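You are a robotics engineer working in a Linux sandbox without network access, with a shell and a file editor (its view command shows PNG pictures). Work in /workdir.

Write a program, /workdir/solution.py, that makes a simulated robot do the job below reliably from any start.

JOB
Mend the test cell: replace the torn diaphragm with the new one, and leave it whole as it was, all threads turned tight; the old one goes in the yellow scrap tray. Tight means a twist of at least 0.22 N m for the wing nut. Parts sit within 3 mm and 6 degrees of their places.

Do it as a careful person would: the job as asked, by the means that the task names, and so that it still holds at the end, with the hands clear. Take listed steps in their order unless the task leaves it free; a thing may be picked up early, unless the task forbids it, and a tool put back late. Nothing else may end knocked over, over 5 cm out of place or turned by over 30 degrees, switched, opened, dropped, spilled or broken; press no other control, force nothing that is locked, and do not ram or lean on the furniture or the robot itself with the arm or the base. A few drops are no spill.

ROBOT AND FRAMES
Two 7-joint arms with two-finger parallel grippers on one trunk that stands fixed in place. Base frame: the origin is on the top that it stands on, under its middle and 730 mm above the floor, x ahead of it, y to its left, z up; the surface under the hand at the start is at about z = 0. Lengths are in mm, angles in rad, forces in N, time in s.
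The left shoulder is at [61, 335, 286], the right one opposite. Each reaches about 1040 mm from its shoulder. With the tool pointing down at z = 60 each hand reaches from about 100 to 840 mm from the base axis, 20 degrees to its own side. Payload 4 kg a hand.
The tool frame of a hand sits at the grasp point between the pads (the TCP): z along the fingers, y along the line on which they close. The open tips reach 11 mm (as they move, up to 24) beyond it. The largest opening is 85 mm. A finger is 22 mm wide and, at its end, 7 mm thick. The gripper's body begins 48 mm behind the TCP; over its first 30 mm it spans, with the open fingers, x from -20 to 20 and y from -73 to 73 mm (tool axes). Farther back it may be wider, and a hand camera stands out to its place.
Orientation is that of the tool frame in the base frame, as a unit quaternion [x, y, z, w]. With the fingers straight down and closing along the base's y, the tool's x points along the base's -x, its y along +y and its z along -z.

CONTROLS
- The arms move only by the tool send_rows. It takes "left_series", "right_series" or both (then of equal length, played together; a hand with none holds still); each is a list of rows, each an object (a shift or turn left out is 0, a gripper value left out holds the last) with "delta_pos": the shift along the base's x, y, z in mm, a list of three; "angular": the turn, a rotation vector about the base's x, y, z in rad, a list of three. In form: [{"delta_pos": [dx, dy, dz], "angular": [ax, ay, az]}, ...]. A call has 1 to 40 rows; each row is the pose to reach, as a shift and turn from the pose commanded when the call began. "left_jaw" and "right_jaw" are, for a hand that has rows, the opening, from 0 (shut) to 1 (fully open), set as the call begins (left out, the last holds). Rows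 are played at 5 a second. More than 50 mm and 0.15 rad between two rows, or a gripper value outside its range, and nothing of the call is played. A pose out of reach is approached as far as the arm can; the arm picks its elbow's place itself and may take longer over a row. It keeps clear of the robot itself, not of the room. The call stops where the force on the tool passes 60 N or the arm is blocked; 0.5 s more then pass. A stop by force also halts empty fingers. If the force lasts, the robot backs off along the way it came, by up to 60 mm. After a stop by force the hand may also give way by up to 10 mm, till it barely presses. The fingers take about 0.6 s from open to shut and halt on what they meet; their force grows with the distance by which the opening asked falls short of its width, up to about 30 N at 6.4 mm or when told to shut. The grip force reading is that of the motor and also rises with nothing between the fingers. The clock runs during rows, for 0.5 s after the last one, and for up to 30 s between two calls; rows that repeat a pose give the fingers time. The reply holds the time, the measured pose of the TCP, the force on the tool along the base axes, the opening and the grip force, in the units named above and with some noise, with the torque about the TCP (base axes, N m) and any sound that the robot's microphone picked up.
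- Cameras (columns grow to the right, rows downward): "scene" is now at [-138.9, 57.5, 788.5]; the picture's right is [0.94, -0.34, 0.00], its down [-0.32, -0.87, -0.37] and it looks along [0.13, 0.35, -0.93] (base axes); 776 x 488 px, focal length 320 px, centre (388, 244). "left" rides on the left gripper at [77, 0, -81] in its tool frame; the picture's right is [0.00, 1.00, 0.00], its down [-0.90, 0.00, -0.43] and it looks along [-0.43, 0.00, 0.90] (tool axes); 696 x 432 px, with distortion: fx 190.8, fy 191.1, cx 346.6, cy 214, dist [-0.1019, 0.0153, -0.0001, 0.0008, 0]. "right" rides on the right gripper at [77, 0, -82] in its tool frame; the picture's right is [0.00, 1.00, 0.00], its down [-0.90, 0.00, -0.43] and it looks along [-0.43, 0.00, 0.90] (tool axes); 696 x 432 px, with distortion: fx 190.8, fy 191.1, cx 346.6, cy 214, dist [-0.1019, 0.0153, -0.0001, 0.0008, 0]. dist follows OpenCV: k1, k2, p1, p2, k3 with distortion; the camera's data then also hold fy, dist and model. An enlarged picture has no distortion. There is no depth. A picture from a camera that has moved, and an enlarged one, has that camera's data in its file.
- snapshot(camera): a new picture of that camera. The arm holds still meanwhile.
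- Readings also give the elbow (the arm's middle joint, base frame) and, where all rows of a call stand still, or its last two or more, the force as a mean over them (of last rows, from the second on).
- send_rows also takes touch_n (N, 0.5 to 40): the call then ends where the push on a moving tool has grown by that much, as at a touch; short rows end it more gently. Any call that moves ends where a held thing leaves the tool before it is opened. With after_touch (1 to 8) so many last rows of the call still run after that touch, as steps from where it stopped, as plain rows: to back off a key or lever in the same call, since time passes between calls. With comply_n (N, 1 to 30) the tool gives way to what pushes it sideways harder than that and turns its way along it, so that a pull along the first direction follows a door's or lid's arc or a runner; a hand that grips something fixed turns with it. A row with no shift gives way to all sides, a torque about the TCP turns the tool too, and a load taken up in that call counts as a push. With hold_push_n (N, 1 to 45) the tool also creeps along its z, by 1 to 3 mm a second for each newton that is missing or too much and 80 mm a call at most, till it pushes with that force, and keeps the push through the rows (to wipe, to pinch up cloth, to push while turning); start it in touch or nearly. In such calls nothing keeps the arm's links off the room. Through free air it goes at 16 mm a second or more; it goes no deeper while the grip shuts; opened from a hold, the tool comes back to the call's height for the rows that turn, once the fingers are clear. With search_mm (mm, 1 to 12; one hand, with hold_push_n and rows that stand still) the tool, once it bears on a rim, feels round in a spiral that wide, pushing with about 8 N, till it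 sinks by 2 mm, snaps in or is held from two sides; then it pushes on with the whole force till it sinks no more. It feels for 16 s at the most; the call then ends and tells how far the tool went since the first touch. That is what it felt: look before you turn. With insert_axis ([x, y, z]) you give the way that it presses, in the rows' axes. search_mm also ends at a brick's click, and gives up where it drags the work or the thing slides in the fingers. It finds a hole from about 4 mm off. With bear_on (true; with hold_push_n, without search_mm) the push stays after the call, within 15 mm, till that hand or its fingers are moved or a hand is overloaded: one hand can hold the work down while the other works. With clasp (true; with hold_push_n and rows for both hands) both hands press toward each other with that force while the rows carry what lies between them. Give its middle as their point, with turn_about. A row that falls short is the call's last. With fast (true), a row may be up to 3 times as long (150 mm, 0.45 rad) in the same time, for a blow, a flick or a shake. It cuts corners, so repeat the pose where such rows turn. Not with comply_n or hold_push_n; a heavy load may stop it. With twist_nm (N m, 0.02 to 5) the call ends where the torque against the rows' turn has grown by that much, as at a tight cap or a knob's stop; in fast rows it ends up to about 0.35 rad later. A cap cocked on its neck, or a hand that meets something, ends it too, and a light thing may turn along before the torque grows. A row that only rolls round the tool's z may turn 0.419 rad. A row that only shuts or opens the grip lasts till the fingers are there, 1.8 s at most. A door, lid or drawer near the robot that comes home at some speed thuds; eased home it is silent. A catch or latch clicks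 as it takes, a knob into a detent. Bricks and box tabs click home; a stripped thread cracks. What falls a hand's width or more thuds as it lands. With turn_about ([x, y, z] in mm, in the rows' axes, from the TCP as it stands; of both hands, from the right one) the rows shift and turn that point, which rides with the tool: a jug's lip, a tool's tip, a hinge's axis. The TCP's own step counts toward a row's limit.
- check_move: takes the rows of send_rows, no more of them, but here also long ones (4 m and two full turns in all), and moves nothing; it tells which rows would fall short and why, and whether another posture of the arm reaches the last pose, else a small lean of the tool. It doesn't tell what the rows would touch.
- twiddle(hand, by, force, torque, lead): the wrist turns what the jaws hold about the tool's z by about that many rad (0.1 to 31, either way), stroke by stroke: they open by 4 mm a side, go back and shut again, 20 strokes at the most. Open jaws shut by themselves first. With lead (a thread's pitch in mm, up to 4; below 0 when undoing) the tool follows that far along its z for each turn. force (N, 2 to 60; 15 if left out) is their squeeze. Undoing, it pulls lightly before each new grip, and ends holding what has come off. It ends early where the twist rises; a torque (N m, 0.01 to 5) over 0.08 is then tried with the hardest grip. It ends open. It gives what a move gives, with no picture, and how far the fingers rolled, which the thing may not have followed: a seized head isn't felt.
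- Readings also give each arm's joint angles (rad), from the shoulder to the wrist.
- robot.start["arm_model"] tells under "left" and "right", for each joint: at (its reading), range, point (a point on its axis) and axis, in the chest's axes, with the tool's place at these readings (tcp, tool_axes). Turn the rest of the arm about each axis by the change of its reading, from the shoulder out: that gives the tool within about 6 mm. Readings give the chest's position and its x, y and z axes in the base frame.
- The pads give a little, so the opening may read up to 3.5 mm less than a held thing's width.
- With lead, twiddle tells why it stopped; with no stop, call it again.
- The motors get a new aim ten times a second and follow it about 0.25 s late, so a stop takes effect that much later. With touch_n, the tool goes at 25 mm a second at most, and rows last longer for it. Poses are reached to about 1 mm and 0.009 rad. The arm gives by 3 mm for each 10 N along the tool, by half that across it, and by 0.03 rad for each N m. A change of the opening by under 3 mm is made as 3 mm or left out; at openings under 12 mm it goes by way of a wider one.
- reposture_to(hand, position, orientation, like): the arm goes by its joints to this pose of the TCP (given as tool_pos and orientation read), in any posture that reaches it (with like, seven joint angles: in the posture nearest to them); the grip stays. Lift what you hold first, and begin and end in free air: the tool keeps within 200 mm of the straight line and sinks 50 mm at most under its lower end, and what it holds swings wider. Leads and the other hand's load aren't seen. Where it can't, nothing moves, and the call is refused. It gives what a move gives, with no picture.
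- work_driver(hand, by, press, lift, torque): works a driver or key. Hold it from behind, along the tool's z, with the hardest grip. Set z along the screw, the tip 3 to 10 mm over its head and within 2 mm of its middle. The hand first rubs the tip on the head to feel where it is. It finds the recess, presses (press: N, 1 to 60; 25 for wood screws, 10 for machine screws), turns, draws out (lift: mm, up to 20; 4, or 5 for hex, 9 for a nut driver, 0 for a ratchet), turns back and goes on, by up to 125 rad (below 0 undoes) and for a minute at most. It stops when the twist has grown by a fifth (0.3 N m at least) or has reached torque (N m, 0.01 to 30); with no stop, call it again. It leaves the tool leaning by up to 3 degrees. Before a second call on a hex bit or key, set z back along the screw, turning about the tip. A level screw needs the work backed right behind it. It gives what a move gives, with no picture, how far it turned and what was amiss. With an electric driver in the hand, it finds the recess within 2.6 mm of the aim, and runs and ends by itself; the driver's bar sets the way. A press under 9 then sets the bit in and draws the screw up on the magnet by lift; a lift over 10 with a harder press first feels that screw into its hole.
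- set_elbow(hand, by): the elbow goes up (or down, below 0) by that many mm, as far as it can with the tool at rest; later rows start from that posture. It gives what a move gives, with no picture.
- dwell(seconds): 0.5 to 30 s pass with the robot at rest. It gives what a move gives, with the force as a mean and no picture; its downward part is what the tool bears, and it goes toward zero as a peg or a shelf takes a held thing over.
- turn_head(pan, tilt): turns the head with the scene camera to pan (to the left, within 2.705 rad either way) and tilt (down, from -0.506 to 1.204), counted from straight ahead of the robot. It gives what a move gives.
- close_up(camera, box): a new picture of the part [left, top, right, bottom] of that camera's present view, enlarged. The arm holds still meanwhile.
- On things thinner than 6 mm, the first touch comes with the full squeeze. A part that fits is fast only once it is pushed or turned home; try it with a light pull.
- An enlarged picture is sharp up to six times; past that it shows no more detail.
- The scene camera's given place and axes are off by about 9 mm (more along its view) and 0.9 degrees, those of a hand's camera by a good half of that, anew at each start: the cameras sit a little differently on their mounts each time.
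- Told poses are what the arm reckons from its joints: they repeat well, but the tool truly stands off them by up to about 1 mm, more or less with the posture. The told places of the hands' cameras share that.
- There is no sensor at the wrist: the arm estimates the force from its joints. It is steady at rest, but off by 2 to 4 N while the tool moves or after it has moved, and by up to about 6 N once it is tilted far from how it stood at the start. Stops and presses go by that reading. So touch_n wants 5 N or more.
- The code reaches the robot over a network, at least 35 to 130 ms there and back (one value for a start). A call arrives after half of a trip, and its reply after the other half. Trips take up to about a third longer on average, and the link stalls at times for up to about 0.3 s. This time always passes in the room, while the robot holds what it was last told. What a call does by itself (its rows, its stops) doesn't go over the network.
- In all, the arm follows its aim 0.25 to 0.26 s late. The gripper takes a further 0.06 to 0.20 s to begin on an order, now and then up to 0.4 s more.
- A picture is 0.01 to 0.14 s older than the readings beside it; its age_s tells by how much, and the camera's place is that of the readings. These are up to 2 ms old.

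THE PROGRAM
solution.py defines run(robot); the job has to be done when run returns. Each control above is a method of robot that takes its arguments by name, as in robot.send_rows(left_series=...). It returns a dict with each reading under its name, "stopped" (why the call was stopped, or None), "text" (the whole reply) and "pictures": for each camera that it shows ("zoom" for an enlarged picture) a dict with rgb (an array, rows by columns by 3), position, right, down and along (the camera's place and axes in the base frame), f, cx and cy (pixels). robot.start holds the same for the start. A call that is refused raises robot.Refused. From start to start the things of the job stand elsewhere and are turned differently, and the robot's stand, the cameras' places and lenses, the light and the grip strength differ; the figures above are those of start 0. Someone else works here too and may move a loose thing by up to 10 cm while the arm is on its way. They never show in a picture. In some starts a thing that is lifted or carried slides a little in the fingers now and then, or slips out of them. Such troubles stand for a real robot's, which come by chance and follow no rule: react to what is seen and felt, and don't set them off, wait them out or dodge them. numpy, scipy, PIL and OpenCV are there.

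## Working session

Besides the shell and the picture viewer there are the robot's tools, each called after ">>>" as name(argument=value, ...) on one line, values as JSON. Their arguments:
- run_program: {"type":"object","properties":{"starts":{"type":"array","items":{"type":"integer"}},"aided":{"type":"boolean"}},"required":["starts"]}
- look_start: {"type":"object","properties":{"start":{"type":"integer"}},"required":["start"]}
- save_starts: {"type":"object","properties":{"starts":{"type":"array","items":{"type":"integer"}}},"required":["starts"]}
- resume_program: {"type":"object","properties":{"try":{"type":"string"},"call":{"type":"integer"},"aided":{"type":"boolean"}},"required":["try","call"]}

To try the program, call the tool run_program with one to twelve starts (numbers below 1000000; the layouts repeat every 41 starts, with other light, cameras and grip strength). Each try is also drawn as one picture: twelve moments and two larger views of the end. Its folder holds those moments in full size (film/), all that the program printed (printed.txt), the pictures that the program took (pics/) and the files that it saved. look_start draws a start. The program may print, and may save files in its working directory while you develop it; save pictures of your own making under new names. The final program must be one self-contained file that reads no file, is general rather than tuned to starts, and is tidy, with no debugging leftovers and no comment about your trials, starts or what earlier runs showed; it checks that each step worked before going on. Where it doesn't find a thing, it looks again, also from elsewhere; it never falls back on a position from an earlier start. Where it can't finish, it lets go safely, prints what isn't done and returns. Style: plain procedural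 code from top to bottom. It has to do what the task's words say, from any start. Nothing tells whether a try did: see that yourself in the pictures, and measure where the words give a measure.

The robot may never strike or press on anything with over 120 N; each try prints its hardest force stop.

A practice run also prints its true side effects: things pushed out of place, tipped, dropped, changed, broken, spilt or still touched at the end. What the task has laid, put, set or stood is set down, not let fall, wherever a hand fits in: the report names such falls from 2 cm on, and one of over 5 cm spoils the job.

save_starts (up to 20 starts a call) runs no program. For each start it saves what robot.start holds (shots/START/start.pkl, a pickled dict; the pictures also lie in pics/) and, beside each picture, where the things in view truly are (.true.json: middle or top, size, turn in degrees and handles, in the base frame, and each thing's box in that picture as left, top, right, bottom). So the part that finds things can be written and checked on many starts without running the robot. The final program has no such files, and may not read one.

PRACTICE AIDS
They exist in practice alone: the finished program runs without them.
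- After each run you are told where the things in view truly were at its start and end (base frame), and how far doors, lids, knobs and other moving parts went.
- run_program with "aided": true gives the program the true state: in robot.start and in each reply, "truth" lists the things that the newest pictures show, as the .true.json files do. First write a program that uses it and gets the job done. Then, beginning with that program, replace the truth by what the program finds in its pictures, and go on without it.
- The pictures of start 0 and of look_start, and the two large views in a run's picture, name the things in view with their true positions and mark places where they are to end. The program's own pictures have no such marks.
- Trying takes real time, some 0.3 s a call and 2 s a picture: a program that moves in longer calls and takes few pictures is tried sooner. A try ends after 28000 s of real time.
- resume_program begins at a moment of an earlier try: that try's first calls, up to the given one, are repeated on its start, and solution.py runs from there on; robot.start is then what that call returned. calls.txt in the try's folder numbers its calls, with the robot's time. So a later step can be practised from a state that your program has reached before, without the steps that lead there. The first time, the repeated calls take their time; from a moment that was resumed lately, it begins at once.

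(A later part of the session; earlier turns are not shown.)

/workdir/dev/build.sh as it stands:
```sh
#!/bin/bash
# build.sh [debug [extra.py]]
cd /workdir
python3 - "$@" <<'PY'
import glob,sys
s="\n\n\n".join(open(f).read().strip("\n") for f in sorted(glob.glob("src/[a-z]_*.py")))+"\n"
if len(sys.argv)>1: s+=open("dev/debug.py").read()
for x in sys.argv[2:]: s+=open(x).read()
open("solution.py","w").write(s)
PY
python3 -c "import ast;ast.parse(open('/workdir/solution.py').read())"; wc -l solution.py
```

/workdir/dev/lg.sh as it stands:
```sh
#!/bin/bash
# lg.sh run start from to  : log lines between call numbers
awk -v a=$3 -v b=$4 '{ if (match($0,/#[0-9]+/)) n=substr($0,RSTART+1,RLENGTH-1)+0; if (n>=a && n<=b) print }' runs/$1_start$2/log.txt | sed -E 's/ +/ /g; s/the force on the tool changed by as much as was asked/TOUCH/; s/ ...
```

```bash
cd /workdir; dev/lg.sh 042 95 590 671 170; cp dev/solution_clean_039.py /tmp/prev.py; dev/build.sh; cp solution.py dev/solution_clean_043.py; diff /tmp/prev.py solution.py
```

```text
 #590 send2 t966 [177.5 178.5 102.1] az-36.8 F [-0.5, -0.8, 1.4] Tz -0.07 o 48.2 e602 j3 0.28 j7 -1.80 
 #591 send20 t971 [177.5 179.3 102.5] az143.2 F [-1.2, 0.1, -0.3] Tz -0.19 o 48.2 e584 j3 -0.56 j7 0.79 
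 #592 send2 t972 [177. 178.3 102.4] az143.2 F [-2.2, -1.9, 0.4] Tz -0.06 o 7.9 e584 j3 -0.56 j7 0.79 
 #593 send20 t977 [177.3 178.5 101.6] az-37.1 F [-0.8, -4.8, 1.4] Tz -0.05 o 7.9 e601 j3 0.30 j7 -1.80 {'twist_nm': 0.45} 
 #594 send2 t978 [177.5 179. 102.1] az-37.0 F [-0.2, -0.8, 0.8] Tz -0.09 o 48.2 e601 j3 0.30 j7 -1.79 
 #595 send20 t983 [177.9 179.3 101.9] az143.0 F [-0.2, 0.7, 0.1] Tz -0.11 o 48.2 e585 j3 -0.55 j7 0.80 
 #596 send1 t983 [176.4 178.4 102.8] az143.0 F [0.3, 0.0, -1.7] Tz -0.04 o 48.2 e586 j3 -0.55 j7 0.80 
 #597 send2 t985 [177.1 178.4 103.1] az142.9 F [1.8, 1.1, -0.4] Tz -0.12 o 7.9 e587 j3 -0.55 j7 0.80 
 #598 send20 t989 [177.4 178.4 102.2] az-37.2 F [1.9, 1.8, 0.2] Tz -0.19 o 7.9 e602 j3 0.31 j7 -1.79 {'twist_nm': 0.45} 
 #599 send2 t991 [176.5 177.9 102.7] az-37.0 F [-0.6, -0.1, -0.5] Tz -0.25 o 48.2 e602 j3 0.30 j7 -1.79 
 #600 send20 t995 [177. 178.2 102.6] az142.6 F [-1.9, -1.4, -0.5] Tz -0.09 o 48.2 e587 j3 -0.53 j7 0.79 
 #601 send2 t996 [177. 178.4 102.3] az142.6 F [-0.8, 0.0, -0.8] Tz -0.09 o 7.9 e587 j3 -0.53 j7 0.79 
 #602 send20 t1001 [177.3 178. 101.8] az-36.6 F [2.3, 1.4, 0.0] Tz -0.05 o 7.9 e602 j3 0.29 j7 -1.80 {'twist_nm': 0.45} 
 #603 send2 t1002 [176.6 178.3 101.9] az-36.6 F [-1.3, -1.8, 1.2] Tz -0.15 o 48.2 e602 j3 0.29 j7 -1.80 
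 #604 send20 t1007 [176.7 178.5 101.9] az143.0 F [1.6, -0.1, 1.6] Tz -0.21 o 48.2 e587 j3 -0.53 j7 0.80 
 #605 send2 t1008 [176.8 178.8 102. ] az143.3 F [1.4, 0.3, -0.1] Tz -0.14 o 7.9 e587 j3 -0.53 j7 0.81 
 #606 send20 t1013 [177.7 178. 101.2] az-37.2 F [2.5, 2.2, 0.4] Tz 0.06 o 7.9 e601 j3 0.29 j7 -1.80 {'twist_nm': 0.45} 
 #607 send2 t1014 [175.9 178.5 101.1] az-37.0 F [0.0, -0.5, -0.2] Tz -0.1 o 48.2 e601 j3 0.29 j7 -1.80 
 #608 send20 t1019 [176.9 178.1 101.3] az142.9 F [-1.4, -0.6, -1.0] Tz -0.13 o 48.2 e586 j3 -0.55 j7 0.79 
 #609 send2 t1020 [177.1 178.4 101.2] az142.9 F [-0.7, 0.6, -0.6] Tz -0.1 o 7.9 e586 j3 -0.55 j7 0.79 
 #610 send20 t1025 [177.3 178. 100.6] az-36.9 F [1.8, 1.8, -0.3] Tz -0.05 o 7.9 e601 j3 0.30 j7 -1.79 {'twist_nm': 0.45} 
 #611 send2 t1026 [176.3 178.4 101.1] az-37.0 F [-1.2, -1.9, 0.2] Tz -0.06 o 48.2 e601 j3 0.30 j7 -1.79 
 #612 send20 t1031 [176.3 178.1 100.6] az143.2 F [1.4, -2.0, 0.4] Tz -0.12 o 48.2 e585 j3 -0.55 j7 0.79 
 #613 send2 t1033 [176.8 178.6 100.8] az143.2 F [2.0, -0.6, 0.6] Tz -0.09 o 7.9 e585 j3 -0.55 j7 0.79 
 #614 send20 t1037 [177.4 178.1 100.2] az-37.6 F [2.8, 0.1, -0.4] Tz -0.16 o 7.9 e601 j3 0.30 j7 -1.80 {'twist_nm': 0.45} 
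 #615 send2 t1038 [176.5 178.2 100.4] az-37.3 F [-0.3, -0.6, 1.3] Tz -0.09 o 48.2 e601 j3 0.30 j7 -1.79 
 #616 send20 t1043 [177.1 178.3 100. ] az142.6 F [0.3, -2.9, 1.3] Tz -0.16 o 48.2 e585 j3 -0.54 j7 0.78 
 #617 send2 t1044 [177.1 178.5 100.4] az142.4 F [2.1, -0.3, 2.7] Tz -0.11 o 7.9 e586 j3 -0.54 j7 0.78 
 #618 send20 t1049 [177.1 178.5 99.7] az-36.8 F [2.3, 1.0, 1.1] Tz -0.05 o 7.9 e601 j3 0.30 j7 -1.78 {'twist_nm': 0.45} 
 #619 send2 t1050 [176.5 178. 99.6] az-36.8 F [0.0, -0.4, 0.5] Tz -0.25 o 48.2 e601 j3 0.30 j7 -1.78 
 #620 send20 t1055 [176.7 177.9 99.2] az143.2 F [-1.7, 1.1, 0.9] Tz -0.1 o 48.2 e585 j3 -0.54 j7 0.80 
 #621 send2 t1056 [177.2 178.2 99.4] az143.2 F [-0.8, 1.9, 1.4] Tz -0.16 o 7.9 e586 j3 -0.54 j7 0.80 
 #622 send20 t1061 [177. 178.3 98.7] az-37.0 F [2.8, 0.1, 1.7] Tz -0.2 o 7.9 e601 j3 0.29 j7 -1.80 {'twist_nm': 0.45} 
 #623 send2 t1062 [176.4 177.7 99.5] az-37.1 F [-0.6, -0.7, 0.7] Tz -0.28 o 48.2 e601 j3 0.29 j7 -1.80 
 #624 send20 t1067 [176.9 178.2 99. ] az143.3 F [0.3, -1.1, 0.0] Tz -0.25 o 48.2 e586 j3 -0.53 j7 0.81 
 #625 send2 t1068 [177.1 178.8 98.9] az143.3 F [-0.2, 0.7, -0.2] Tz -0.1 o 7.9 e585 j3 -0.53 j7 0.81 
 #626 send20 t1071 [177.1 178.8 98.9] az123.9 F [0.4, -0.9, 0.1] Tz -0.35 o 7.9 e591 j3 -0.44 j7 0.52 {'twist_nm': 0.45} STOP 5 : the torque grew by the amount asked
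 > feels_tight ['first wing nut'] #626
 #627 send2 t1072 [177.1 178.8 98.8] az119.3 F [0.0, -0.3, 1.1] Tz 0.09 o 7.9 e592 j3 -0.42 j7 0.46 
 #628 send2 t1072 [177.2 178.8 98.8] az113.4 F [0.5, 1.3, 0.3] Tz 0.11 o 7.9 e593 j3 -0.39 j7 0.37 
 #629 send2 t1074 [177.2 178.8 98.8] az108.1 F [0.8, -1.7, 0.0] Tz 0.23 o 7.9 e594 j3 -0.37 j7 0.29 
 #630 send2 t1074 [177.2 178.8 98.8] az102.3 F [0.9, -0.9, 1.2] Tz 0.33 o 8.3 e596 j3 -0.35 j7 0.21 
 #631 send2 t1075 [177.2 178.8 98.8] az97.0 F [-0.9, -0.6, 1.1] Tz 0.34 o 8.3 e597 j3 -0.32 j7 0.13 
 #632 send2 t1076 [177.3 178.8 98.8] az91.1 F [-0.3, -2.5, 1.7] Tz 0.41 o 8.3 e598 j3 -0.29 j7 0.05 
 #633 send2 t1077 [177.3 178.8 98.7] az85.4 F [0.6, 0.3, -0.4] Tz 0.49 o 8.3 e598 j3 -0.27 j7 -0.03 
 #634 send2 t1078 [177.3 179. 98.8] az80.0 F [0.3, -0.1, -0.2] Tz 0.65 o 9.7 e599 j3 -0.24 j7 -0.11 
 < feels_tight ['first wing nut'] #634 False cpu 0.0
 #635 send13 t1080 [177. 177.9 98.7] az43.4 F [0.1, -1.1, 0.4] Tz 0.58 o 17.3 e603 j3 -0.08 j7 -0.64 {'twist_nm': 0.45} STOP 6 : the torque grew by the amount asked
 > feels_tight ['first wing nut'] #635
 #636 send3 t1082 [177.2 178.1 98.7] az42.1 F [-1.1, 0.2, 0.4] Tz -0.09 o 47.9 e604 j3 -0.07 j7 -0.65 
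 < feels_tight ['first wing nut'] #636 True cpu 0.0
 #637 send2 t1082 [177.1 178.1 98.6] az42.1 F [-1.1, 0.3, 0.4] Tz -0.1 o 47.9 e603 j3 -0.07 j7 -0.65 
 #638 send2 t1084 [177.6 179.1 98.5] az53.1 F [-0.4, -1.8, -0.1] Tz -0.18 o 47.9 e602 j3 -0.12 j7 -0.50 
 #639 send1 t1084 [177.9 178.6 142.6] az52.9 F [-0.1, 0.0, 0.1] Tz -0.04 o 47.9 e619 j3 -0.13 j7 -0.49 
 < run_down ['first wing nut'] #639 False z 60.46 cpu 0.3
 > reach_nut ['second wing nut'] #639
 > view_nut ['second wing nut'] #639
 #640 send4 t1086 [272.9 274.8 141.3] az46.5 F [-0.1, -0.7, 0.2] Tz -0.1 o 47.9 e533 j3 -0.09 j7 -0.46 
 < locate ['second wing nut'] #641 0.632 q [0.63, 0.63, 0.57] at [272.99 274.43 60.7 ] err [-1.01 0.43 -0.3 ] yaw 102.7 true -77.0 tilt 0/0.0 cpu 1.0
 < view_nut ['second wing nut'] #641 -0.003 cpu 1.0
 #642 send1 t1087 [272.6 274.1 128.8] az46.7 F [0.9, 0.5, 1.6] Tz -0.15 o 47.9 e533 j3 -0.09 j7 -0.46 
 #643 send3 t1089 [273.7 274.3 118.8] az46.6 F [-0.5, -0.2, 1.0] Tz 0.02 o 47.9 e528 j3 -0.09 j7 -0.46 {'touch_n': 12} 
 #644 send5 t1090 [273.3 274.8 98.3] az46.6 F [2.3, 0.1, 1.5] Tz 0.07 o 47.9 e520 j3 -0.09 j7 -0.46 {'touch_n': 12} 
 #645 send7 t1092 [272.7 274.8 98.6] az103.1 F [0.6, 1.5, 1.0] Tz -0.04 o 47.9 e515 j3 -0.30 j7 0.43 
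 #646 send2 t1094 [273.4 275.1 98.9] az102.9 F [1.8, 2.1, 1.9] Tz -0.06 o 7.9 e515 j3 -0.30 j7 0.43 
 < reach_nut ['second wing nut'] #646 False cpu 1.0
 > run_down ['second wing nut'] #646
 #647 send16 t1095 [273.3 275.1 98.9] az102.1 F [0.5, 1.2, -0.3] Tz -0.05 o 7.9 e515 j3 -0.30 j7 0.41 {'twist_nm': 0.45} STOP 3 : the torque grew by the amount asked
 > feels_tight ['second wing nut'] #647
 #648 send2 t1096 [273.2 275.4 98.9] az97.7 F [0.8, -1.0, -1.2] Tz 0.72 o 9.7 e516 j3 -0.28 j7 0.34 
 #649 send3 t1097 [273.1 275.2 98.7] az96.5 F [-0.4, -1.5, -1.4] Tz -0.1 o 48.2 e516 j3 -0.28 j7 0.32 
 < feels_tight ['second wing nut'] #649 True cpu 0.0
 #650 send2 t1098 [273.1 275.2 98.7] az96.5 F [-0.5, -1.5, -1.5] Tz -0.1 o 48.2 e516 j3 -0.28 j7 0.32 
 #651 send6 t1100 [273. 274.9 98.7] az46.3 F [0.6, -1.0, 0.6] Tz -0.05 o 48.2 e521 j3 -0.09 j7 -0.46 
 #652 send1 t1100 [272.8 275.1 141.6] az46.4 F [0.7, 0.2, -0.2] Tz -0.13 o 48.2 e535 j3 -0.09 j7 -0.46 
 < run_down ['second wing nut'] #652 False z 60.68 cpu 0.0
 > reach_nut ['first wing nut'] #652
 > view_nut ['first wing nut'] #652
 #653 send4 t1102 [176.9 178. 142.5] az53.1 F [-0.6, -0.6, -1.4] Tz -0.03 o 48.2 e619 j3 -0.13 j7 -0.50 
 < locate ['first wing nut'] #654 0.533 q [0.53, 0.32, 0.44] at [176.98 177.7 60.46] err [-1.02 -0.3 -0.54] yaw 63.8 true 65.0 tilt 0/0.0 cpu 0.9
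 < view_nut ['first wing nut'] #654 0.355 cpu 0.9
 #655 send1 t1104 [177.3 178.3 128.4] az53.1 F [0.6, -2.0, 1.3] Tz 0.03 o 48.2 e614 j3 -0.13 j7 -0.50 
 #656 send2 t1105 [177.3 178.4 118.5] az53.1 F [0.0, -0.1, 1.1] Tz -0.11 o 48.2 e611 j3 -0.13 j7 -0.50 {'touch_n': 12} 
 #657 send5 t1106 [176.6 178.4 98.5] az53.1 F [1.4, -0.9, 0.2] Tz -0.14 o 48.2 e603 j3 -0.13 j7 -0.50 {'touch_n': 12} 
 #658 send2 t1107 [176.5 178.3 98.3] az63.5 F [-0.2, -0.8, 1.5] Tz -0.09 o 48.2 e602 j3 -0.18 j7 -0.35 
 #659 send2 t1109 [177. 178. 98.2] az64.2 F [2.0, -2.8, 2.6] Tz 0.25 o 8.3 e602 j3 -0.18 j7 -0.34 
 < reach_nut ['first wing nut'] #659 False cpu 0.9
 > run_down ['first wing nut'] #659
 #660 send12 t1110 [177.2 178. 98.4] az59.3 F [0.8, -2.1, 0.3] Tz 0.51 o 10.1 e601 j3 -0.16 j7 -0.41 {'twist_nm': 0.45} STOP 3 : the torque grew by the amount asked
 > feels_tight ['first wing nut'] #660
 #661 send3 t1111 [177.3 178.1 98.5] az58.3 F [0.4, -1.1, 0.3] Tz -0.08 o 47.5 e601 j3 -0.15 j7 -0.43 
 < feels_tight ['first wing nut'] #661 True cpu 0.0
 #662 send2 t1112 [177.3 178.1 98.4] az58.3 F [0.5, -1.1, 0.3] Tz -0.08 o 47.5 e601 j3 -0.15 j7 -0.43 
 #663 send2 t1113 [177.1 178.1 98.1] az53.1 F [1.2, -0.7, 1.7] Tz -0.01 o 47.5 e601 j3 -0.13 j7 -0.50 
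 #664 send1 t1114 [177. 178.6 142.7] az53.1 F [-0.1, -0.4, -1.0] Tz 0.01 o 47.9 e618 j3 -0.14 j7 -0.49 
 < run_down ['first wing nut'] #664 False z 60.45 cpu 0.0
 > view_nut ['first wing nut'] #665
 #666 send1 t1123 [177.1 177.8 142.2] az53.1 F [0.8, 0.5, -0.7] Tz -0.15 o 47.9 e619 j3 -0.14 j7 -0.50 
 < locate ['first wing nut'] #667 0.556 q [0.56, 0.52, 0.49] at [177.35 177.85 60.45] err [-0.65 -0.15 -0.55] yaw 64.7 true 65.0 tilt 0/0.0 cpu 0.9
 < view_nut ['first wing nut'] #667 0.093 cpu 0.9
 > view_nut ['second wing nut'] #667
 #668 send4 t1126 [273.1 274.4 141. ] az46.4 F [0.9, -0.5, -1.1] Tz -0.04 o 47.9 e534 j3 -0.10 j7 -0.46 
 < locate ['second wing nut'] #669 0.624 q [0.62, 0.53, 0.4] at [273.12 274.24 60.68] err [-0.88 0.24 -0.32] yaw 101.9 true -78.0 tilt 0/0.0 cpu 0.9
 < view_nut ['second wing nut'] #669 0.073 cpu 0.9
 PRINT The test cell is mended and the torn diaphragm lies in the tray.
 > clear_away [] #669
 #670 send3 t1128 [272.8 274.2 141.8] az46.4 F [1.0, -0.5, -1.1] Tz -0.01 o 67.7 e535 j3 -0.10 j7 -0.46 
 #671 send2 t1129 [272.7 274.4 220.6] az46.4 F [-0.3, 0.1, 0.8] Tz -0.11 o 67.7 e549 j3 -0.10 j7 -0.45 
 < clear_away [] #671 False cpu 0.0
1769 solution.py
1516a1517
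> SPRING_BACK = 12 * DEG
1556,1558c1557,1560
< def reach_nut(job, name):
<     """Looks how a nut stands on its stud and grips its wings."""
<     thing, middle = job["things"][name], job["strokes"][name]
---
> def view_nut(job, name):
>     """Looks from above how a nut stands on its stud; gives the angle by which it has turned back since it was left."""
>     thing = job["things"][name]
>     left = thing["pose"]
1560a1563
>     over = hover(job, name, grip_stance(job, name, job["strokes"][name], 0))
1561a1565,1575
>         if travel(job, over + (0, 0, 0, turn, 0), ROLL_OPENING) and locate(job, name, 3):
>             thing["pose"][:2, 3] = left[:2, 3]
>             return wrap(yaw_of(thing["pose"]) - yaw_of(left) - 60 * DEG, TURN / 2) + 60 * DEG
>     raise Trouble(f"the {name} isn't seen on its stud")
> 
> 
> def reach_nut(job, name):
>     """Comes down round a nut on its stud and grips its wings."""
>     middle = job["strokes"][name]
>     for _ in range(4):
>         view_nut(job, name)
1564,1569c1578,1581
<         if travel(job, over + (0, 0, 0, turn, 0), ROLL_OPENING) and locate(job, name, 3):
<             thing["pose"][:2, 3] = stance[:2]
<             if (arrived(job, over) or glide(job, over)) and feel_down(job, stance, (30, 20, 0)):
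<                 if grip_wings(job, name, middle + wrap(yaw_of(thing["pose"]) - middle, TURN / 2)):
<                     return
<             leave_stud(job, name)
---
>         if (arrived(job, over) or glide(job, over)) and feel_down(job, stance, (30, 20, 0)):
>             if grip_wings(job, name, middle + wrap(yaw_of(job["things"][name]["pose"]) - middle, TURN / 2)):
>                 return
>         leave_stud(job, name)
1703,1704c1715,1716
< def tighten_nuts(job):
<     """Runs one nut just home, so that the cover stays level, tightens the other, and then goes over both."""
---
> def fit_nuts(job):
>     """Runs one nut just home, so that the cover stays level, and then the other."""
1706c1718
<     for name, height in ((one, PARTS[one]["seat"]), (other, 0.0)):
---
>     for name, height in ((one, PARTS[one]["seat"] - 0.3), (other, 0.0)):
1709,1713c1721,1737
<     for name in (one, other):
<         reach_nut(job, name)
<         run_down(job, name)
<         if not locate(job, name, 3):
<             raise Trouble(f"the {name} doesn't sit on the cover")
---
> 
> 
> def tighten_nuts(job):
>     """Goes over both nuts till they stay tight.
> 
>     Where one works back, the other goes first and takes up the slack, which levels the cover."""
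>     names = list(reversed(NUTS))
>     for _ in range(5):
>         for name in names:
>             reach_nut(job, name)
>             run_down(job, name)
>         order(job, "dwell", seconds=8)
>         back = {name: view_nut(job, name) for name in reversed(names)}
>         if max(back.values()) < SPRING_BACK:
>             return
>         names.sort(key=back.get)
>     raise Trouble("the wing nuts don't stay tight")
1733c1757,1758
<              ("put the cell together", close_cell), ("tighten the wing nuts", tighten_nuts)]
---
>              ("put the cell together", close_cell), ("put the wing nuts on", fit_nuts),
>              ("tighten the wing nuts", tighten_nuts)]
```

>>> run_program(starts=[26])

```text
start 26: the simulator could not run this start; take another
```

>>> run_program(starts=[149,190])

```text
start 149: the program ran to its end; ended at 1157 s after 672 calls; force stops 0; side effects: none; picture: runs/044_start149/film.png
truly, at the start (base frame, mm): new diaphragm middle [61.0, 189.0, 10.0], turned 116.0 degrees; clamp ring middle [226.0, 226.0, 46.0], turned -135.0 degrees; cell cover middle [226.0, 226.0, 72.0], turned -135.0 degrees; wing nut middle [274.0, 274.0, 75.0], turned -135.0 degrees; wing nut middle [178.0, 178.0, 75.0], turned -135.0 degrees; yellow scrap tray top [392.0, 350.0, 4.0], turned -135.0 degrees; air hose middle [530.0, 587.0, 3.0]; air hose middle [459.0, 657.0, 3.0]; leaflet middle [483.0, 150.0, 133.0], turned -142.0 degrees; hose plug middle [581.0, 669.0, 8.0], turned 103.0 degrees; hose plug middle [542.0, 708.0, 8.0], turned -19.0 degrees; hose plug middle [612.0, 638.0, 8.0], turned -32.0 degrees; hose plug middle [511.0, 740.0, 8.0], turned 122.0 degrees; scrap tray middle [392.0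, 350.0, 14.0], turned -135.0 degrees
truly, at the end (base frame, mm): cell cover middle [226.0, 226.0, 72.0], turned -135.0 degrees; wing nut middle [274.0, 274.0, 75.0], turned -80.0 degrees; wing nut middle [178.0, 178.0, 75.0], turned 60.0 degrees; torn diaphragm middle [384.0, 342.0, 14.0], turned -121.0 degrees; yellow scrap tray top [393.0, 350.0, 4.0], turned -135.0 degrees; scrap tray middle [393.0, 350.0, 14.0], turned -135.0 degrees; leaflet middle [483.0, 150.0, 133.0], turned -142.0 degrees
The test cell is mended and the torn diaphragm lies in the tray.

start 190: the program ran to its end; ended at 1187 s after 660 calls; force stops 0; side effects: none; picture: runs/044_start190/film.png
truly, at the start (base frame, mm): new diaphragm middle [61.0, 189.0, 10.0], turned 116.0 degrees; clamp ring middle [226.0, 226.0, 46.0], turned -135.0 degrees; cell cover middle [226.0, 226.0, 72.0], turned -135.0 degrees; wing nut middle [274.0, 274.0, 75.0], turned -135.0 degrees; wing nut middle [178.0, 178.0, 75.0], turned -135.0 degrees; yellow scrap tray top [392.0, 350.0, 4.0], turned -135.0 degrees; air hose middle [459.0, 657.0, 3.0]; air hose middle [530.0, 587.0, 3.0]; leaflet middle [483.0, 150.0, 133.0], turned -142.0 degrees; hose plug middle [542.0, 708.0, 8.0], turned -19.0 degrees; hose plug middle [581.0, 669.0, 8.0], turned 103.0 degrees; hose plug middle [511.0, 740.0, 8.0], turned 122.0 degrees; hose plug middle [612.0, 638.0, 8.0], turned -32.0 degrees; scrap tray middle [392.0, 350.0, 14.0], turned -135.0 degrees
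truly, at the end (base frame, mm): cell cover middle [226.0, 226.0, 72.0], turned -136.0 degrees; wing nut middle [274.0, 274.0, 75.0], turned -90.0 degrees; wing nut middle [178.0, 178.0, 75.0], turned 89.0 degrees; torn diaphragm middle [390.0, 336.0, 14.0], turned -120.0 degrees; yellow scrap tray top [392.0, 350.0, 4.0], turned -135.0 degrees; scrap tray middle [392.0, 350.0, 14.0], turned -135.0 degrees; leaflet middle [483.0, 150.0, 133.0], turned -142.0 degrees
The test cell is mended and the torn diaphragm lies in the tray.
```

```bash
cd /workdir; cat dev/fin.py; python3 dev/fin.py 044 149 190; ls runs/044_start149/pics | tail -8
```

```text
"""fin.py run start... : close-ups after each release in the cell"""
import sys, glob, json, re, numpy as np, cv2
run=sys.argv[1]; rows=[]
for s in sys.argv[2:]:
    d='/workdir/runs/%s_start%s/pics/'%(run,s); Z=[]
    for p in sorted(glob.glob(d+'*_zoom.json'), key=lambda p:int(re.findall(r'(\d+)_zoom',p)[0])):
        j=json.load(open(p)); im=cv2.imread(p[:-4]+'png'); h,w=im.shape[:2]
        R=np.array([j['right'],j['down'],j['along']]).T; e=np.array(j['position'])
        ray=R@np.array([(w/2-j['cx'])/j['f'],(h/2-j['cy'])/j['f'],1])
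        Z.append((int(re.findall(r'(\d+)_zoom',p)[0]),e,ray,im))
    hit=lambda z,h: (z[1]+z[2]*(h-z[1][2])/z[2][2])[:2]
    cell=np.median([hit(z,40) for z in Z[1:6]],0)
    near=[z for z in Z if min(np.linalg.norm(hit(z,h)-cell) for h in (45,53,60,72,78))<9 ]
    last=near[-6:]
    ims=[]
    for z in last+[Z[-1]]:
        h,w=z[3].shape[:2]; im=cv2.resize(z[3][:, (w-h)//2:(w+h)//2] if w>h else z[3],(250,250),interpolation=cv2.INTER_AREA)
        cv2.putText(im,'%s #%d'%(s,z[0]),(4,16),0,0.55,(0,255,255),2); ims.append(im)
    ims+=[np.zeros((250,250,3),np.uint8)]*(7-len(ims))
    rows.append(np.hstack(ims))
cv2.imwrite('/workdir/pics/m.png',np.vstack(rows))
694_zoom.json
694_zoom.png
707_zoom.json
707_zoom.png
721_zoom.json
721_zoom.png
723_zoom.json
723_zoom.png
```

>>> run_program(starts=[207,209,212,215,217,220,222,224,227,230,233,237])

```text
start 207: the program ran to its end; ended at 1190 s after 680 calls; force stops 0; side effects: none; picture: runs/045_start207/film.png
truly, at the start (base frame, mm): new diaphragm middle [55.0, 141.0, 10.0], turned 129.0 degrees; clamp ring middle [226.0, 226.0, 46.0], turned -135.0 degrees; cell cover middle [226.0, 226.0, 72.0], turned -135.0 degrees; wing nut middle [274.0, 274.0, 75.0], turned -135.0 degrees; wing nut middle [178.0, 178.0, 75.0], turned -135.0 degrees; yellow scrap tray top [392.0, 350.0, 4.0], turned -135.0 degrees; leaflet middle [423.0, 62.0, 133.0], turned -128.0 degrees; scrap tray middle [392.0, 350.0, 14.0], turned -135.0 degrees; air hose middle [530.0, 587.0, 3.0]; air hose middle [459.0, 657.0, 3.0]; hose plug middle [612.0, 638.0, 8.0], turned -32.0 degrees; hose plug middle [581.0, 669.0, 8.0], turned 103.0 degrees; hose plug middle [542.0, 708.0, 8.0], turned -19.0 degrees;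 hose plug middle [511.0, 740.0, 8.0], turned 122.0 degrees
truly, at the end (base frame, mm): cell cover middle [226.0, 226.0, 72.0], turned -135.0 degrees; wing nut middle [274.0, 274.0, 75.0], turned -79.0 degrees; wing nut middle [178.0, 178.0, 75.0], turned 73.0 degrees; torn diaphragm middle [391.0, 336.0, 14.0], turned -121.0 degrees; yellow scrap tray top [392.0, 350.0, 4.0], turned -135.0 degrees; scrap tray middle [392.0, 350.0, 14.0], turned -135.0 degrees; leaflet middle [423.0, 62.0, 133.0], turned -128.0 degrees
The test cell is mended and the torn diaphragm lies in the tray.

start 209: the program ran to its end; ended at 1132 s after 683 calls; force stops 0; side effects: none; picture: runs/045_start209/film.png
truly, at the start (base frame, mm): new diaphragm middle [41.0, 211.0, 10.0], turned -75.0 degrees; clamp ring middle [156.0, 156.0, 46.0], turned -135.0 degrees; cell cover middle [156.0, 156.0, 72.0], turned -135.0 degrees; wing nut middle [204.0, 204.0, 75.0], turned -135.0 degrees; wing nut middle [107.0, 107.0, 75.0], turned -135.0 degrees; yellow scrap tray top [322.0, 279.0, 4.0], turned -135.0 degrees; leaflet middle [431.0, 50.0, 133.0], turned -143.0 degrees; air hose middle [459.0, 516.0, 3.0]; scrap tray middle [322.0, 279.0, 14.0], turned -135.0 degrees; air hose middle [388.0, 586.0, 3.0]; hose plug middle [542.0, 567.0, 8.0], turned -32.0 degrees; hose plug middle [511.0, 598.0, 8.0], turned 103.0 degrees; hose plug middle [471.0, 638.0, 8.0], turned -19.0 degrees; hose plug middle [440.0, 669.0, 8.0], turned 122.0 degrees
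truly, at the end (base frame, mm): cell cover middle [155.0, 155.0, 72.0], turned -134.0 degrees; wing nut middle [204.0, 204.0, 75.0], turned 109.0 degrees; wing nut middle [107.0, 107.0, 75.0], turned 35.0 degrees; torn diaphragm middle [323.0, 280.0, 14.0], turned -150.0 degrees; yellow scrap tray top [322.0, 280.0, 4.0], turned -135.0 degrees; scrap tray middle [322.0, 280.0, 14.0], turned -135.0 degrees; leaflet middle [431.0, 50.0, 133.0], turned -143.0 degrees; hose plug middle [440.0, 669.0, 8.0], turned 122.0 degrees; air hose middle [388.0, 586.0, 3.0]; hose plug middle [471.0, 638.0, 8.0], turned -19.0 degrees
The test cell is mended and the torn diaphragm lies in the tray.

start 212: the program ran to its end; ended at 1110 s after 655 calls; force stops 0; side effects: none; picture: runs/045_start212/film.png
truly, at the start (base frame, mm): new diaphragm middle [323.0, -608.0, 10.0], turned -28.0 degrees; clamp ring middle [339.0, -481.0, 46.0], turned -45.0 degrees; cell cover middle [339.0, -481.0, 72.0], turned -45.0 degrees; wing nut middle [291.0, -433.0, 75.0], turned -45.0 degrees; wing nut middle [388.0, -529.0, 75.0], turned -45.0 degrees; yellow scrap tray top [216.0, -315.0, 4.0], turned -45.0 degrees; leaflet middle [560.0, -266.0, 133.0], turned -51.0 degrees; blanking plug middle [655.0, -762.0, 12.0], turned -56.0 degrees; stud cap middle [608.0, -809.0, 12.0], turned -43.0 degrees
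truly, at the end (base frame, mm): new diaphragm middle [339.0, -481.0, 45.0], turned -13.0 degrees; clamp ring middle [340.0, -481.0, 46.0], turned -45.0 degrees; cell cover middle [339.0, -481.0, 72.0], turned -45.0 degrees; wing nut middle [291.0, -433.0, 75.0], turned -74.0 degrees; wing nut middle [388.0, -529.0, 75.0], turned 2.0 degrees; torn diaphragm middle [247.0, -323.0, 14.0], turned 15.0 degrees; yellow scrap tray top [216.0, -315.0, 4.0], turned -45.0 degrees; leaflet middle [560.0, -266.0, 133.0], turned -51.0 degrees; scrap tray middle [216.0, -315.0, 14.0], turned -45.0 degrees; stud cap middle [608.0, -809.0, 12.0], turned -43.0 degrees; blanking plug middle [655.0, -762.0, 12.0], turned -56.0 degrees; stud cap middle [562.0, -855.0, 12.0], turned -35.0 degrees; cable grommet middle [515.0, -901.0, 15.0], turned -37.0 degrees
The test cell is mended and the torn diaphragm lies in the tray.

start 215: the program ran to its end; ended at 1140 s after 660 calls; force stops 0; side effects: none; picture: runs/045_start215/film.png
truly, at the start (base frame, mm): new diaphragm middle [260.0, 175.0, 10.0], turned 179.0 degrees; clamp ring middle [156.0, 226.0, 46.0], turned -135.0 degrees; cell cover middle [156.0, 226.0, 72.0], turned -135.0 degrees; wing nut middle [204.0, 274.0, 75.0], turned -135.0 degrees; wing nut middle [107.0, 178.0, 75.0], turned -135.0 degrees; yellow scrap tray top [322.0, 350.0, 4.0], turned -135.0 degrees; leaflet middle [346.0, 4.0, 133.0], turned -140.0 degrees; air hose middle [388.0, 657.0, 3.0]; air hose middle [459.0, 587.0, 3.0]; hose plug middle [471.0, 708.0, 8.0], turned -19.0 degrees; hose plug middle [511.0, 669.0, 8.0], turned 103.0 degrees; hose plug middle [440.0, 740.0, 8.0], turned 122.0 degrees; hose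 plug middle [542.0, 638.0, 8.0], turned -32.0 degrees; scrap tray middle [322.0, 350.0, 14.0], turned -135.0 degrees
truly, at the end (base frame, mm): new diaphragm middle [155.0, 227.0, 45.0], turned -166.0 degrees; cell cover middle [155.0, 227.0, 72.0], turned -135.0 degrees; wing nut middle [204.0, 274.0, 75.0], turned -95.0 degrees; wing nut middle [107.0, 178.0, 75.0], turned 89.0 degrees; torn diaphragm middle [322.0, 352.0, 14.0], turned -150.0 degrees; yellow scrap tray top [322.0, 351.0, 4.0], turned -135.0 degrees; scrap tray middle [322.0, 351.0, 14.0], turned -135.0 degrees; leaflet middle [346.0, 4.0, 133.0], turned -140.0 degrees; hose plug middle [440.0, 740.0, 8.0], turned 122.0 degrees
The test cell is mended and the torn diaphragm lies in the tray.

start 217: the program ran to its end; ended at 1208 s after 679 calls; force stops 0; side effects: none; picture: runs/045_start217/film.png
truly, at the start (base frame, mm): new diaphragm middle [267.0, 179.0, 10.0], turned -4.0 degrees; clamp ring middle [156.0, 226.0, 46.0], turned -135.0 degrees; cell cover middle [156.0, 226.0, 72.0], turned -135.0 degrees; wing nut middle [204.0, 274.0, 75.0], turned -135.0 degrees; wing nut middle [107.0, 178.0, 75.0], turned -135.0 degrees; yellow scrap tray top [322.0, 350.0, 4.0], turned -135.0 degrees; leaflet middle [391.0, 77.0, 133.0], turned -136.0 degrees; air hose middle [388.0, 657.0, 3.0]; air hose middle [459.0, 587.0, 3.0]; hose plug middle [471.0, 708.0, 8.0], turned -19.0 degrees; hose plug middle [511.0, 669.0, 8.0], turned 103.0 degrees; hose plug middle [440.0, 740.0, 8.0], turned 122.0 degrees; hose plug middle [542.0, 638.0, 8.0], turned -32.0 degrees; scrap tray middle [322.0, 350.0, 14.0], turned -135.0 degrees
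truly, at the end (base frame, mm): new diaphragm middle [155.0, 226.0, 45.0], turned 11.0 degrees; cell cover middle [156.0, 227.0, 72.0], turned -135.0 degrees; wing nut middle [204.0, 274.0, 75.0], turned -90.0 degrees; wing nut middle [107.0, 178.0, 75.0], turned 59.0 degrees; torn diaphragm middle [322.0, 350.0, 14.0], turned -150.0 degrees; yellow scrap tray top [322.0, 350.0, 4.0], turned -135.0 degrees; scrap tray middle [322.0, 350.0, 14.0], turned -135.0 degrees; leaflet middle [391.0, 77.0, 133.0], turned -136.0 degrees; hose plug middle [440.0, 740.0, 8.0], turned 122.0 degrees; air hose middle [388.0, 657.0, 3.0]
The spring has slipped out of the fingers.
The test cell is mended and the torn diaphragm lies in the tray.

start 220: the program ran to its end; ended at 1133 s after 662 calls; force stops 0; side effects: none; picture: runs/045_start220/film.png
truly, at the start (base frame, mm): new diaphragm middle [68.0, 78.0, 10.0], turned -91.0 degrees; clamp ring middle [226.0, 226.0, 46.0], turned -135.0 degrees; cell cover middle [226.0, 226.0, 72.0], turned -135.0 degrees; wing nut middle [274.0, 274.0, 75.0], turned -135.0 degrees; wing nut middle [178.0, 178.0, 75.0], turned -135.0 degrees; yellow scrap tray top [392.0, 350.0, 4.0], turned -135.0 degrees; leaflet middle [510.0, 149.0, 133.0], turned -139.0 degrees; scrap tray middle [392.0, 350.0, 14.0], turned -135.0 degrees; air hose middle [530.0, 587.0, 3.0]; air hose middle [459.0, 657.0, 3.0]; hose plug middle [612.0, 638.0, 8.0], turned -32.0 degrees; hose plug middle [581.0, 669.0, 8.0], turned 103.0 degrees; hose plug middle [542.0, 708.0, 8.0], turned -19.0 degrees
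truly, at the end (base frame, mm): cell cover middle [226.0, 226.0, 72.0], turned -135.0 degrees; wing nut middle [274.0, 274.0, 75.0], turned -77.0 degrees; wing nut middle [178.0, 178.0, 75.0], turned 79.0 degrees; torn diaphragm middle [391.0, 338.0, 14.0], turned -121.0 degrees; yellow scrap tray top [392.0, 350.0, 4.0], turned -135.0 degrees; scrap tray middle [392.0, 350.0, 14.0], turned -135.0 degrees; leaflet middle [510.0, 149.0, 133.0], turned -139.0 degrees
The test cell is mended and the torn diaphragm lies in the tray.

start 222: the program ran to its end; ended at 1297 s after 753 calls; force stops 0; side effects: none; picture: runs/045_start222/film.png
truly, at the start (base frame, mm): new diaphragm middle [287.0, 210.0, 10.0], turned 18.0 degrees; clamp ring middle [156.0, 226.0, 46.0], turned -135.0 degrees; cell cover middle [156.0, 226.0, 72.0], turned -135.0 degrees; wing nut middle [204.0, 274.0, 75.0], turned -135.0 degrees; wing nut middle [107.0, 178.0, 75.0], turned -135.0 degrees; yellow scrap tray top [322.0, 350.0, 4.0], turned -135.0 degrees; leaflet middle [336.0, 6.0, 133.0], turned -127.0 degrees; air hose middle [459.0, 587.0, 3.0]; air hose middle [388.0, 657.0, 3.0]; hose plug middle [542.0, 638.0, 8.0], turned -32.0 degrees; hose plug middle [511.0, 669.0, 8.0], turned 103.0 degrees; hose plug middle [471.0, 708.0, 8.0], turned -19.0 degrees; hose plug middle [440.0, 740.0, 8.0], turned 122.0 degrees; scrap tray middle [322.0, 350.0, 14.0], turned -135.0 degrees
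truly, at the end (base frame, mm): new diaphragm middle [155.0, 227.0, 45.0], turned 33.0 degrees; cell cover middle [155.0, 226.0, 72.0], turned -135.0 degrees; wing nut middle [204.0, 274.0, 75.0], turned -86.0 degrees; wing nut middle [107.0, 178.0, 75.0], turned -107.0 degrees; torn diaphragm middle [322.0, 351.0, 14.0], turned -151.0 degrees; yellow scrap tray top [322.0, 350.0, 4.0], turned -135.0 degrees; scrap tray middle [322.0, 350.0, 14.0], turned -135.0 degrees; leaflet middle [336.0, 6.0, 133.0], turned -127.0 degrees
The spring has slipped out of the fingers.
The clamp ring has slipped out of the fingers.
The test cell is mended and the torn diaphragm lies in the tray.

start 224: the program ran to its end; ended at 1178 s after 669 calls; force stops 0; side effects: none; picture: runs/045_start224/film.png
truly, at the start (base frame, mm): new diaphragm middle [79.0, 93.0, 10.0], turned -33.0 degrees; clamp ring middle [226.0, 226.0, 46.0], turned -135.0 degrees; cell cover middle [226.0, 226.0, 72.0], turned -135.0 degrees; wing nut middle [274.0, 274.0, 75.0], turned -135.0 degrees; wing nut middle [178.0, 178.0, 75.0], turned -135.0 degrees; yellow scrap tray top [392.0, 350.0, 4.0], turned -135.0 degrees; air hose middle [530.0, 587.0, 3.0]; leaflet middle [508.0, 119.0, 133.0], turned -123.0 degrees; air hose middle [459.0, 657.0, 3.0]; scrap tray middle [392.0, 350.0, 14.0], turned -135.0 degrees; hose plug middle [612.0, 638.0, 8.0], turned -32.0 degrees; hose plug middle [581.0, 669.0, 8.0], turned 103.0 degrees; hose plug middle [542.0, 708.0, 8.0], turned -19.0 degrees; hose plug middle [511.0, 740.0, 8.0], turned 122.0 degrees
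truly, at the end (base frame, mm): cell cover middle [226.0, 226.0, 72.0], turned -135.0 degrees; wing nut middle [274.0, 274.0, 75.0], turned -77.0 degrees; wing nut middle [178.0, 178.0, 75.0], turned 57.0 degrees; torn diaphragm middle [389.0, 335.0, 14.0], turned -120.0 degrees; yellow scrap tray top [392.0, 350.0, 4.0], turned -135.0 degrees; scrap tray middle [392.0, 350.0, 14.0], turned -135.0 degrees; leaflet middle [508.0, 119.0, 133.0], turned -123.0 degrees
The test cell is mended and the torn diaphragm lies in the tray.

start 227: the program ran to its end; ended at 1120 s after 666 calls; force stops 0; side effects: none; picture: runs/045_start227/film.png
truly, at the start (base frame, mm): new diaphragm middle [60.0, 89.0, 10.0], turned -154.0 degrees; clamp ring middle [226.0, 226.0, 46.0], turned -135.0 degrees; cell cover middle [226.0, 226.0, 72.0], turned -135.0 degrees; wing nut middle [274.0, 274.0, 75.0], turned -135.0 degrees; wing nut middle [178.0, 178.0, 75.0], turned -135.0 degrees; yellow scrap tray top [392.0, 350.0, 4.0], turned -135.0 degrees; leaflet middle [478.0, 56.0, 133.0], turned -145.0 degrees; air hose middle [530.0, 587.0, 3.0]; air hose middle [459.0, 657.0, 3.0]; scrap tray middle [392.0, 350.0, 14.0], turned -135.0 degrees; hose plug middle [581.0, 669.0, 8.0], turned 103.0 degrees; hose plug middle [542.0, 708.0, 8.0], turned -19.0 degrees; hose plug middle [612.0, 638.0, 8.0], turned -32.0 degrees; hose plug middle [511.0, 740.0, 8.0], turned 122.0 degrees
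truly, at the end (base frame, mm): cell cover middle [226.0, 225.0, 72.0], turned -135.0 degrees; wing nut middle [274.0, 274.0, 75.0], turned -79.0 degrees; wing nut middle [178.0, 178.0, 75.0], turned 83.0 degrees; torn diaphragm middle [389.0, 337.0, 14.0], turned -122.0 degrees; yellow scrap tray top [393.0, 350.0, 4.0], turned -135.0 degrees; scrap tray middle [393.0, 350.0, 14.0], turned -135.0 degrees; leaflet middle [478.0, 56.0, 133.0], turned -145.0 degrees
The test cell is mended and the torn diaphragm lies in the tray.

start 230: the program ran to its end; ended at 1230 s after 698 calls; force stops 0; side effects: none; picture: runs/045_start230/film.png
truly, at the start (base frame, mm): new diaphragm middle [88.0, 118.0, 10.0], turned 134.0 degrees; clamp ring middle [226.0, 226.0, 46.0], turned -135.0 degrees; cell cover middle [226.0, 226.0, 72.0], turned -135.0 degrees; wing nut middle [274.0, 274.0, 75.0], turned -135.0 degrees; wing nut middle [178.0, 178.0, 75.0], turned -135.0 degrees; yellow scrap tray top [392.0, 350.0, 4.0], turned -135.0 degrees; air hose middle [530.0, 587.0, 3.0]; leaflet middle [485.0, 126.0, 133.0], turned -131.0 degrees; air hose middle [459.0, 657.0, 3.0]; hose plug middle [581.0, 669.0, 8.0], turned 103.0 degrees; hose plug middle [612.0, 638.0, 8.0], turned -32.0 degrees; hose plug middle [542.0, 708.0, 8.0], turned -19.0 degrees; hose plug middle [511.0, 740.0, 8.0], turned 122.0 degrees; scrap tray middle [392.0, 350.0, 14.0], turned -135.0 degrees
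truly, at the end (base frame, mm): cell cover middle [226.0, 227.0, 72.0], turned -135.0 degrees; wing nut middle [274.0, 274.0, 75.0], turned -76.0 degrees; wing nut middle [178.0, 178.0, 75.0], turned 69.0 degrees; torn diaphragm middle [390.0, 337.0, 14.0], turned -120.0 degrees; yellow scrap tray top [393.0, 351.0, 4.0], turned -135.0 degrees; scrap tray middle [393.0, 351.0, 14.0], turned -135.0 degrees; leaflet middle [485.0, 126.0, 133.0], turned -131.0 degrees
The test cell is mended and the torn diaphragm lies in the tray.

start 233: the program ran to its end; ended at 1209 s after 681 calls; force stops 0; side effects: none; picture: runs/045_start233/film.png
truly, at the start (base frame, mm): new diaphragm middle [65.0, 145.0, 10.0], turned -120.0 degrees; clamp ring middle [226.0, 226.0, 46.0], turned -135.0 degrees; cell cover middle [226.0, 226.0, 72.0], turned -135.0 degrees; wing nut middle [274.0, 274.0, 75.0], turned -135.0 degrees; wing nut middle [178.0, 178.0, 75.0], turned -135.0 degrees; yellow scrap tray top [392.0, 350.0, 4.0], turned -135.0 degrees; leaflet middle [488.0, 94.0, 133.0], turned -140.0 degrees; air hose middle [459.0, 657.0, 3.0]; air hose middle [530.0, 587.0, 3.0]; scrap tray middle [392.0, 350.0, 14.0], turned -135.0 degrees; hose plug middle [542.0, 708.0, 8.0], turned -19.0 degrees; hose plug middle [511.0, 740.0, 8.0], turned 122.0 degrees; hose plug middle [581.0, 669.0, 8.0], turned 103.0 degrees; hose plug middle [612.0, 638.0, 8.0], turned -32.0 degrees
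truly, at the end (base frame, mm): new diaphragm middle [227.0, 227.0, 45.0], turned -136.0 degrees; clamp ring middle [227.0, 226.0, 46.0], turned -135.0 degrees; cell cover middle [226.0, 226.0, 72.0], turned -135.0 degrees; wing nut middle [274.0, 274.0, 75.0], turned -86.0 degrees; wing nut middle [178.0, 178.0, 75.0], turned 93.0 degrees; torn diaphragm middle [375.0, 332.0, 14.0], turned -151.0 degrees; yellow scrap tray top [393.0, 350.0, 4.0], turned -135.0 degrees; scrap tray middle [393.0, 350.0, 14.0], turned -135.0 degrees; leaflet middle [488.0, 94.0, 133.0], turned -140.0 degrees
The test cell is mended and the torn diaphragm lies in the tray.

start 237: the program ran to its end; ended at 1142 s after 658 calls; force stops 0; side effects: none; picture: runs/045_start237/film.png
truly, at the start (base frame, mm): new diaphragm middle [77.0, 87.0, 10.0], turned -133.0 degrees; clamp ring middle [226.0, 226.0, 46.0], turned -135.0 degrees; cell cover middle [226.0, 226.0, 72.0], turned -135.0 degrees; wing nut middle [274.0, 274.0, 75.0], turned -135.0 degrees; wing nut middle [178.0, 178.0, 75.0], turned -135.0 degrees; yellow scrap tray top [392.0, 350.0, 4.0], turned -135.0 degrees; leaflet middle [474.0, 74.0, 133.0], turned -134.0 degrees; scrap tray middle [392.0, 350.0, 14.0], turned -135.0 degrees; air hose middle [530.0, 587.0, 3.0]; air hose middle [459.0, 657.0, 3.0]; hose plug middle [612.0, 638.0, 8.0], turned -32.0 degrees; hose plug middle [581.0, 669.0, 8.0], turned 103.0 degrees
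truly, at the end (base frame, mm): cell cover middle [225.0, 226.0, 72.0], turned -135.0 degrees; wing nut middle [274.0, 274.0, 75.0], turned -80.0 degrees; wing nut middle [178.0, 178.0, 75.0], turned 75.0 degrees; torn diaphragm middle [374.0, 331.0, 14.0], turned -150.0 degrees; yellow scrap tray top [392.0, 350.0, 4.0], turned -135.0 degrees; scrap tray middle [392.0, 350.0, 14.0], turned -135.0 degrees; leaflet middle [474.0, 74.0, 133.0], turned -134.0 degrees
The test cell is mended and the torn diaphragm lies in the tray.
```

```bash
cd /workdir; python3 dev/fin.py 045 207 209 212 215 217 220; cp pics/m.png pics/m1.png; python3 dev/fin.py 045 222 224 227 230 233 237; cp pics/m.png pics/m2.png; python3 dev/fin.py 044 149 190; cp pics/m.png pics/m3.png
```

```text
(no output)
```

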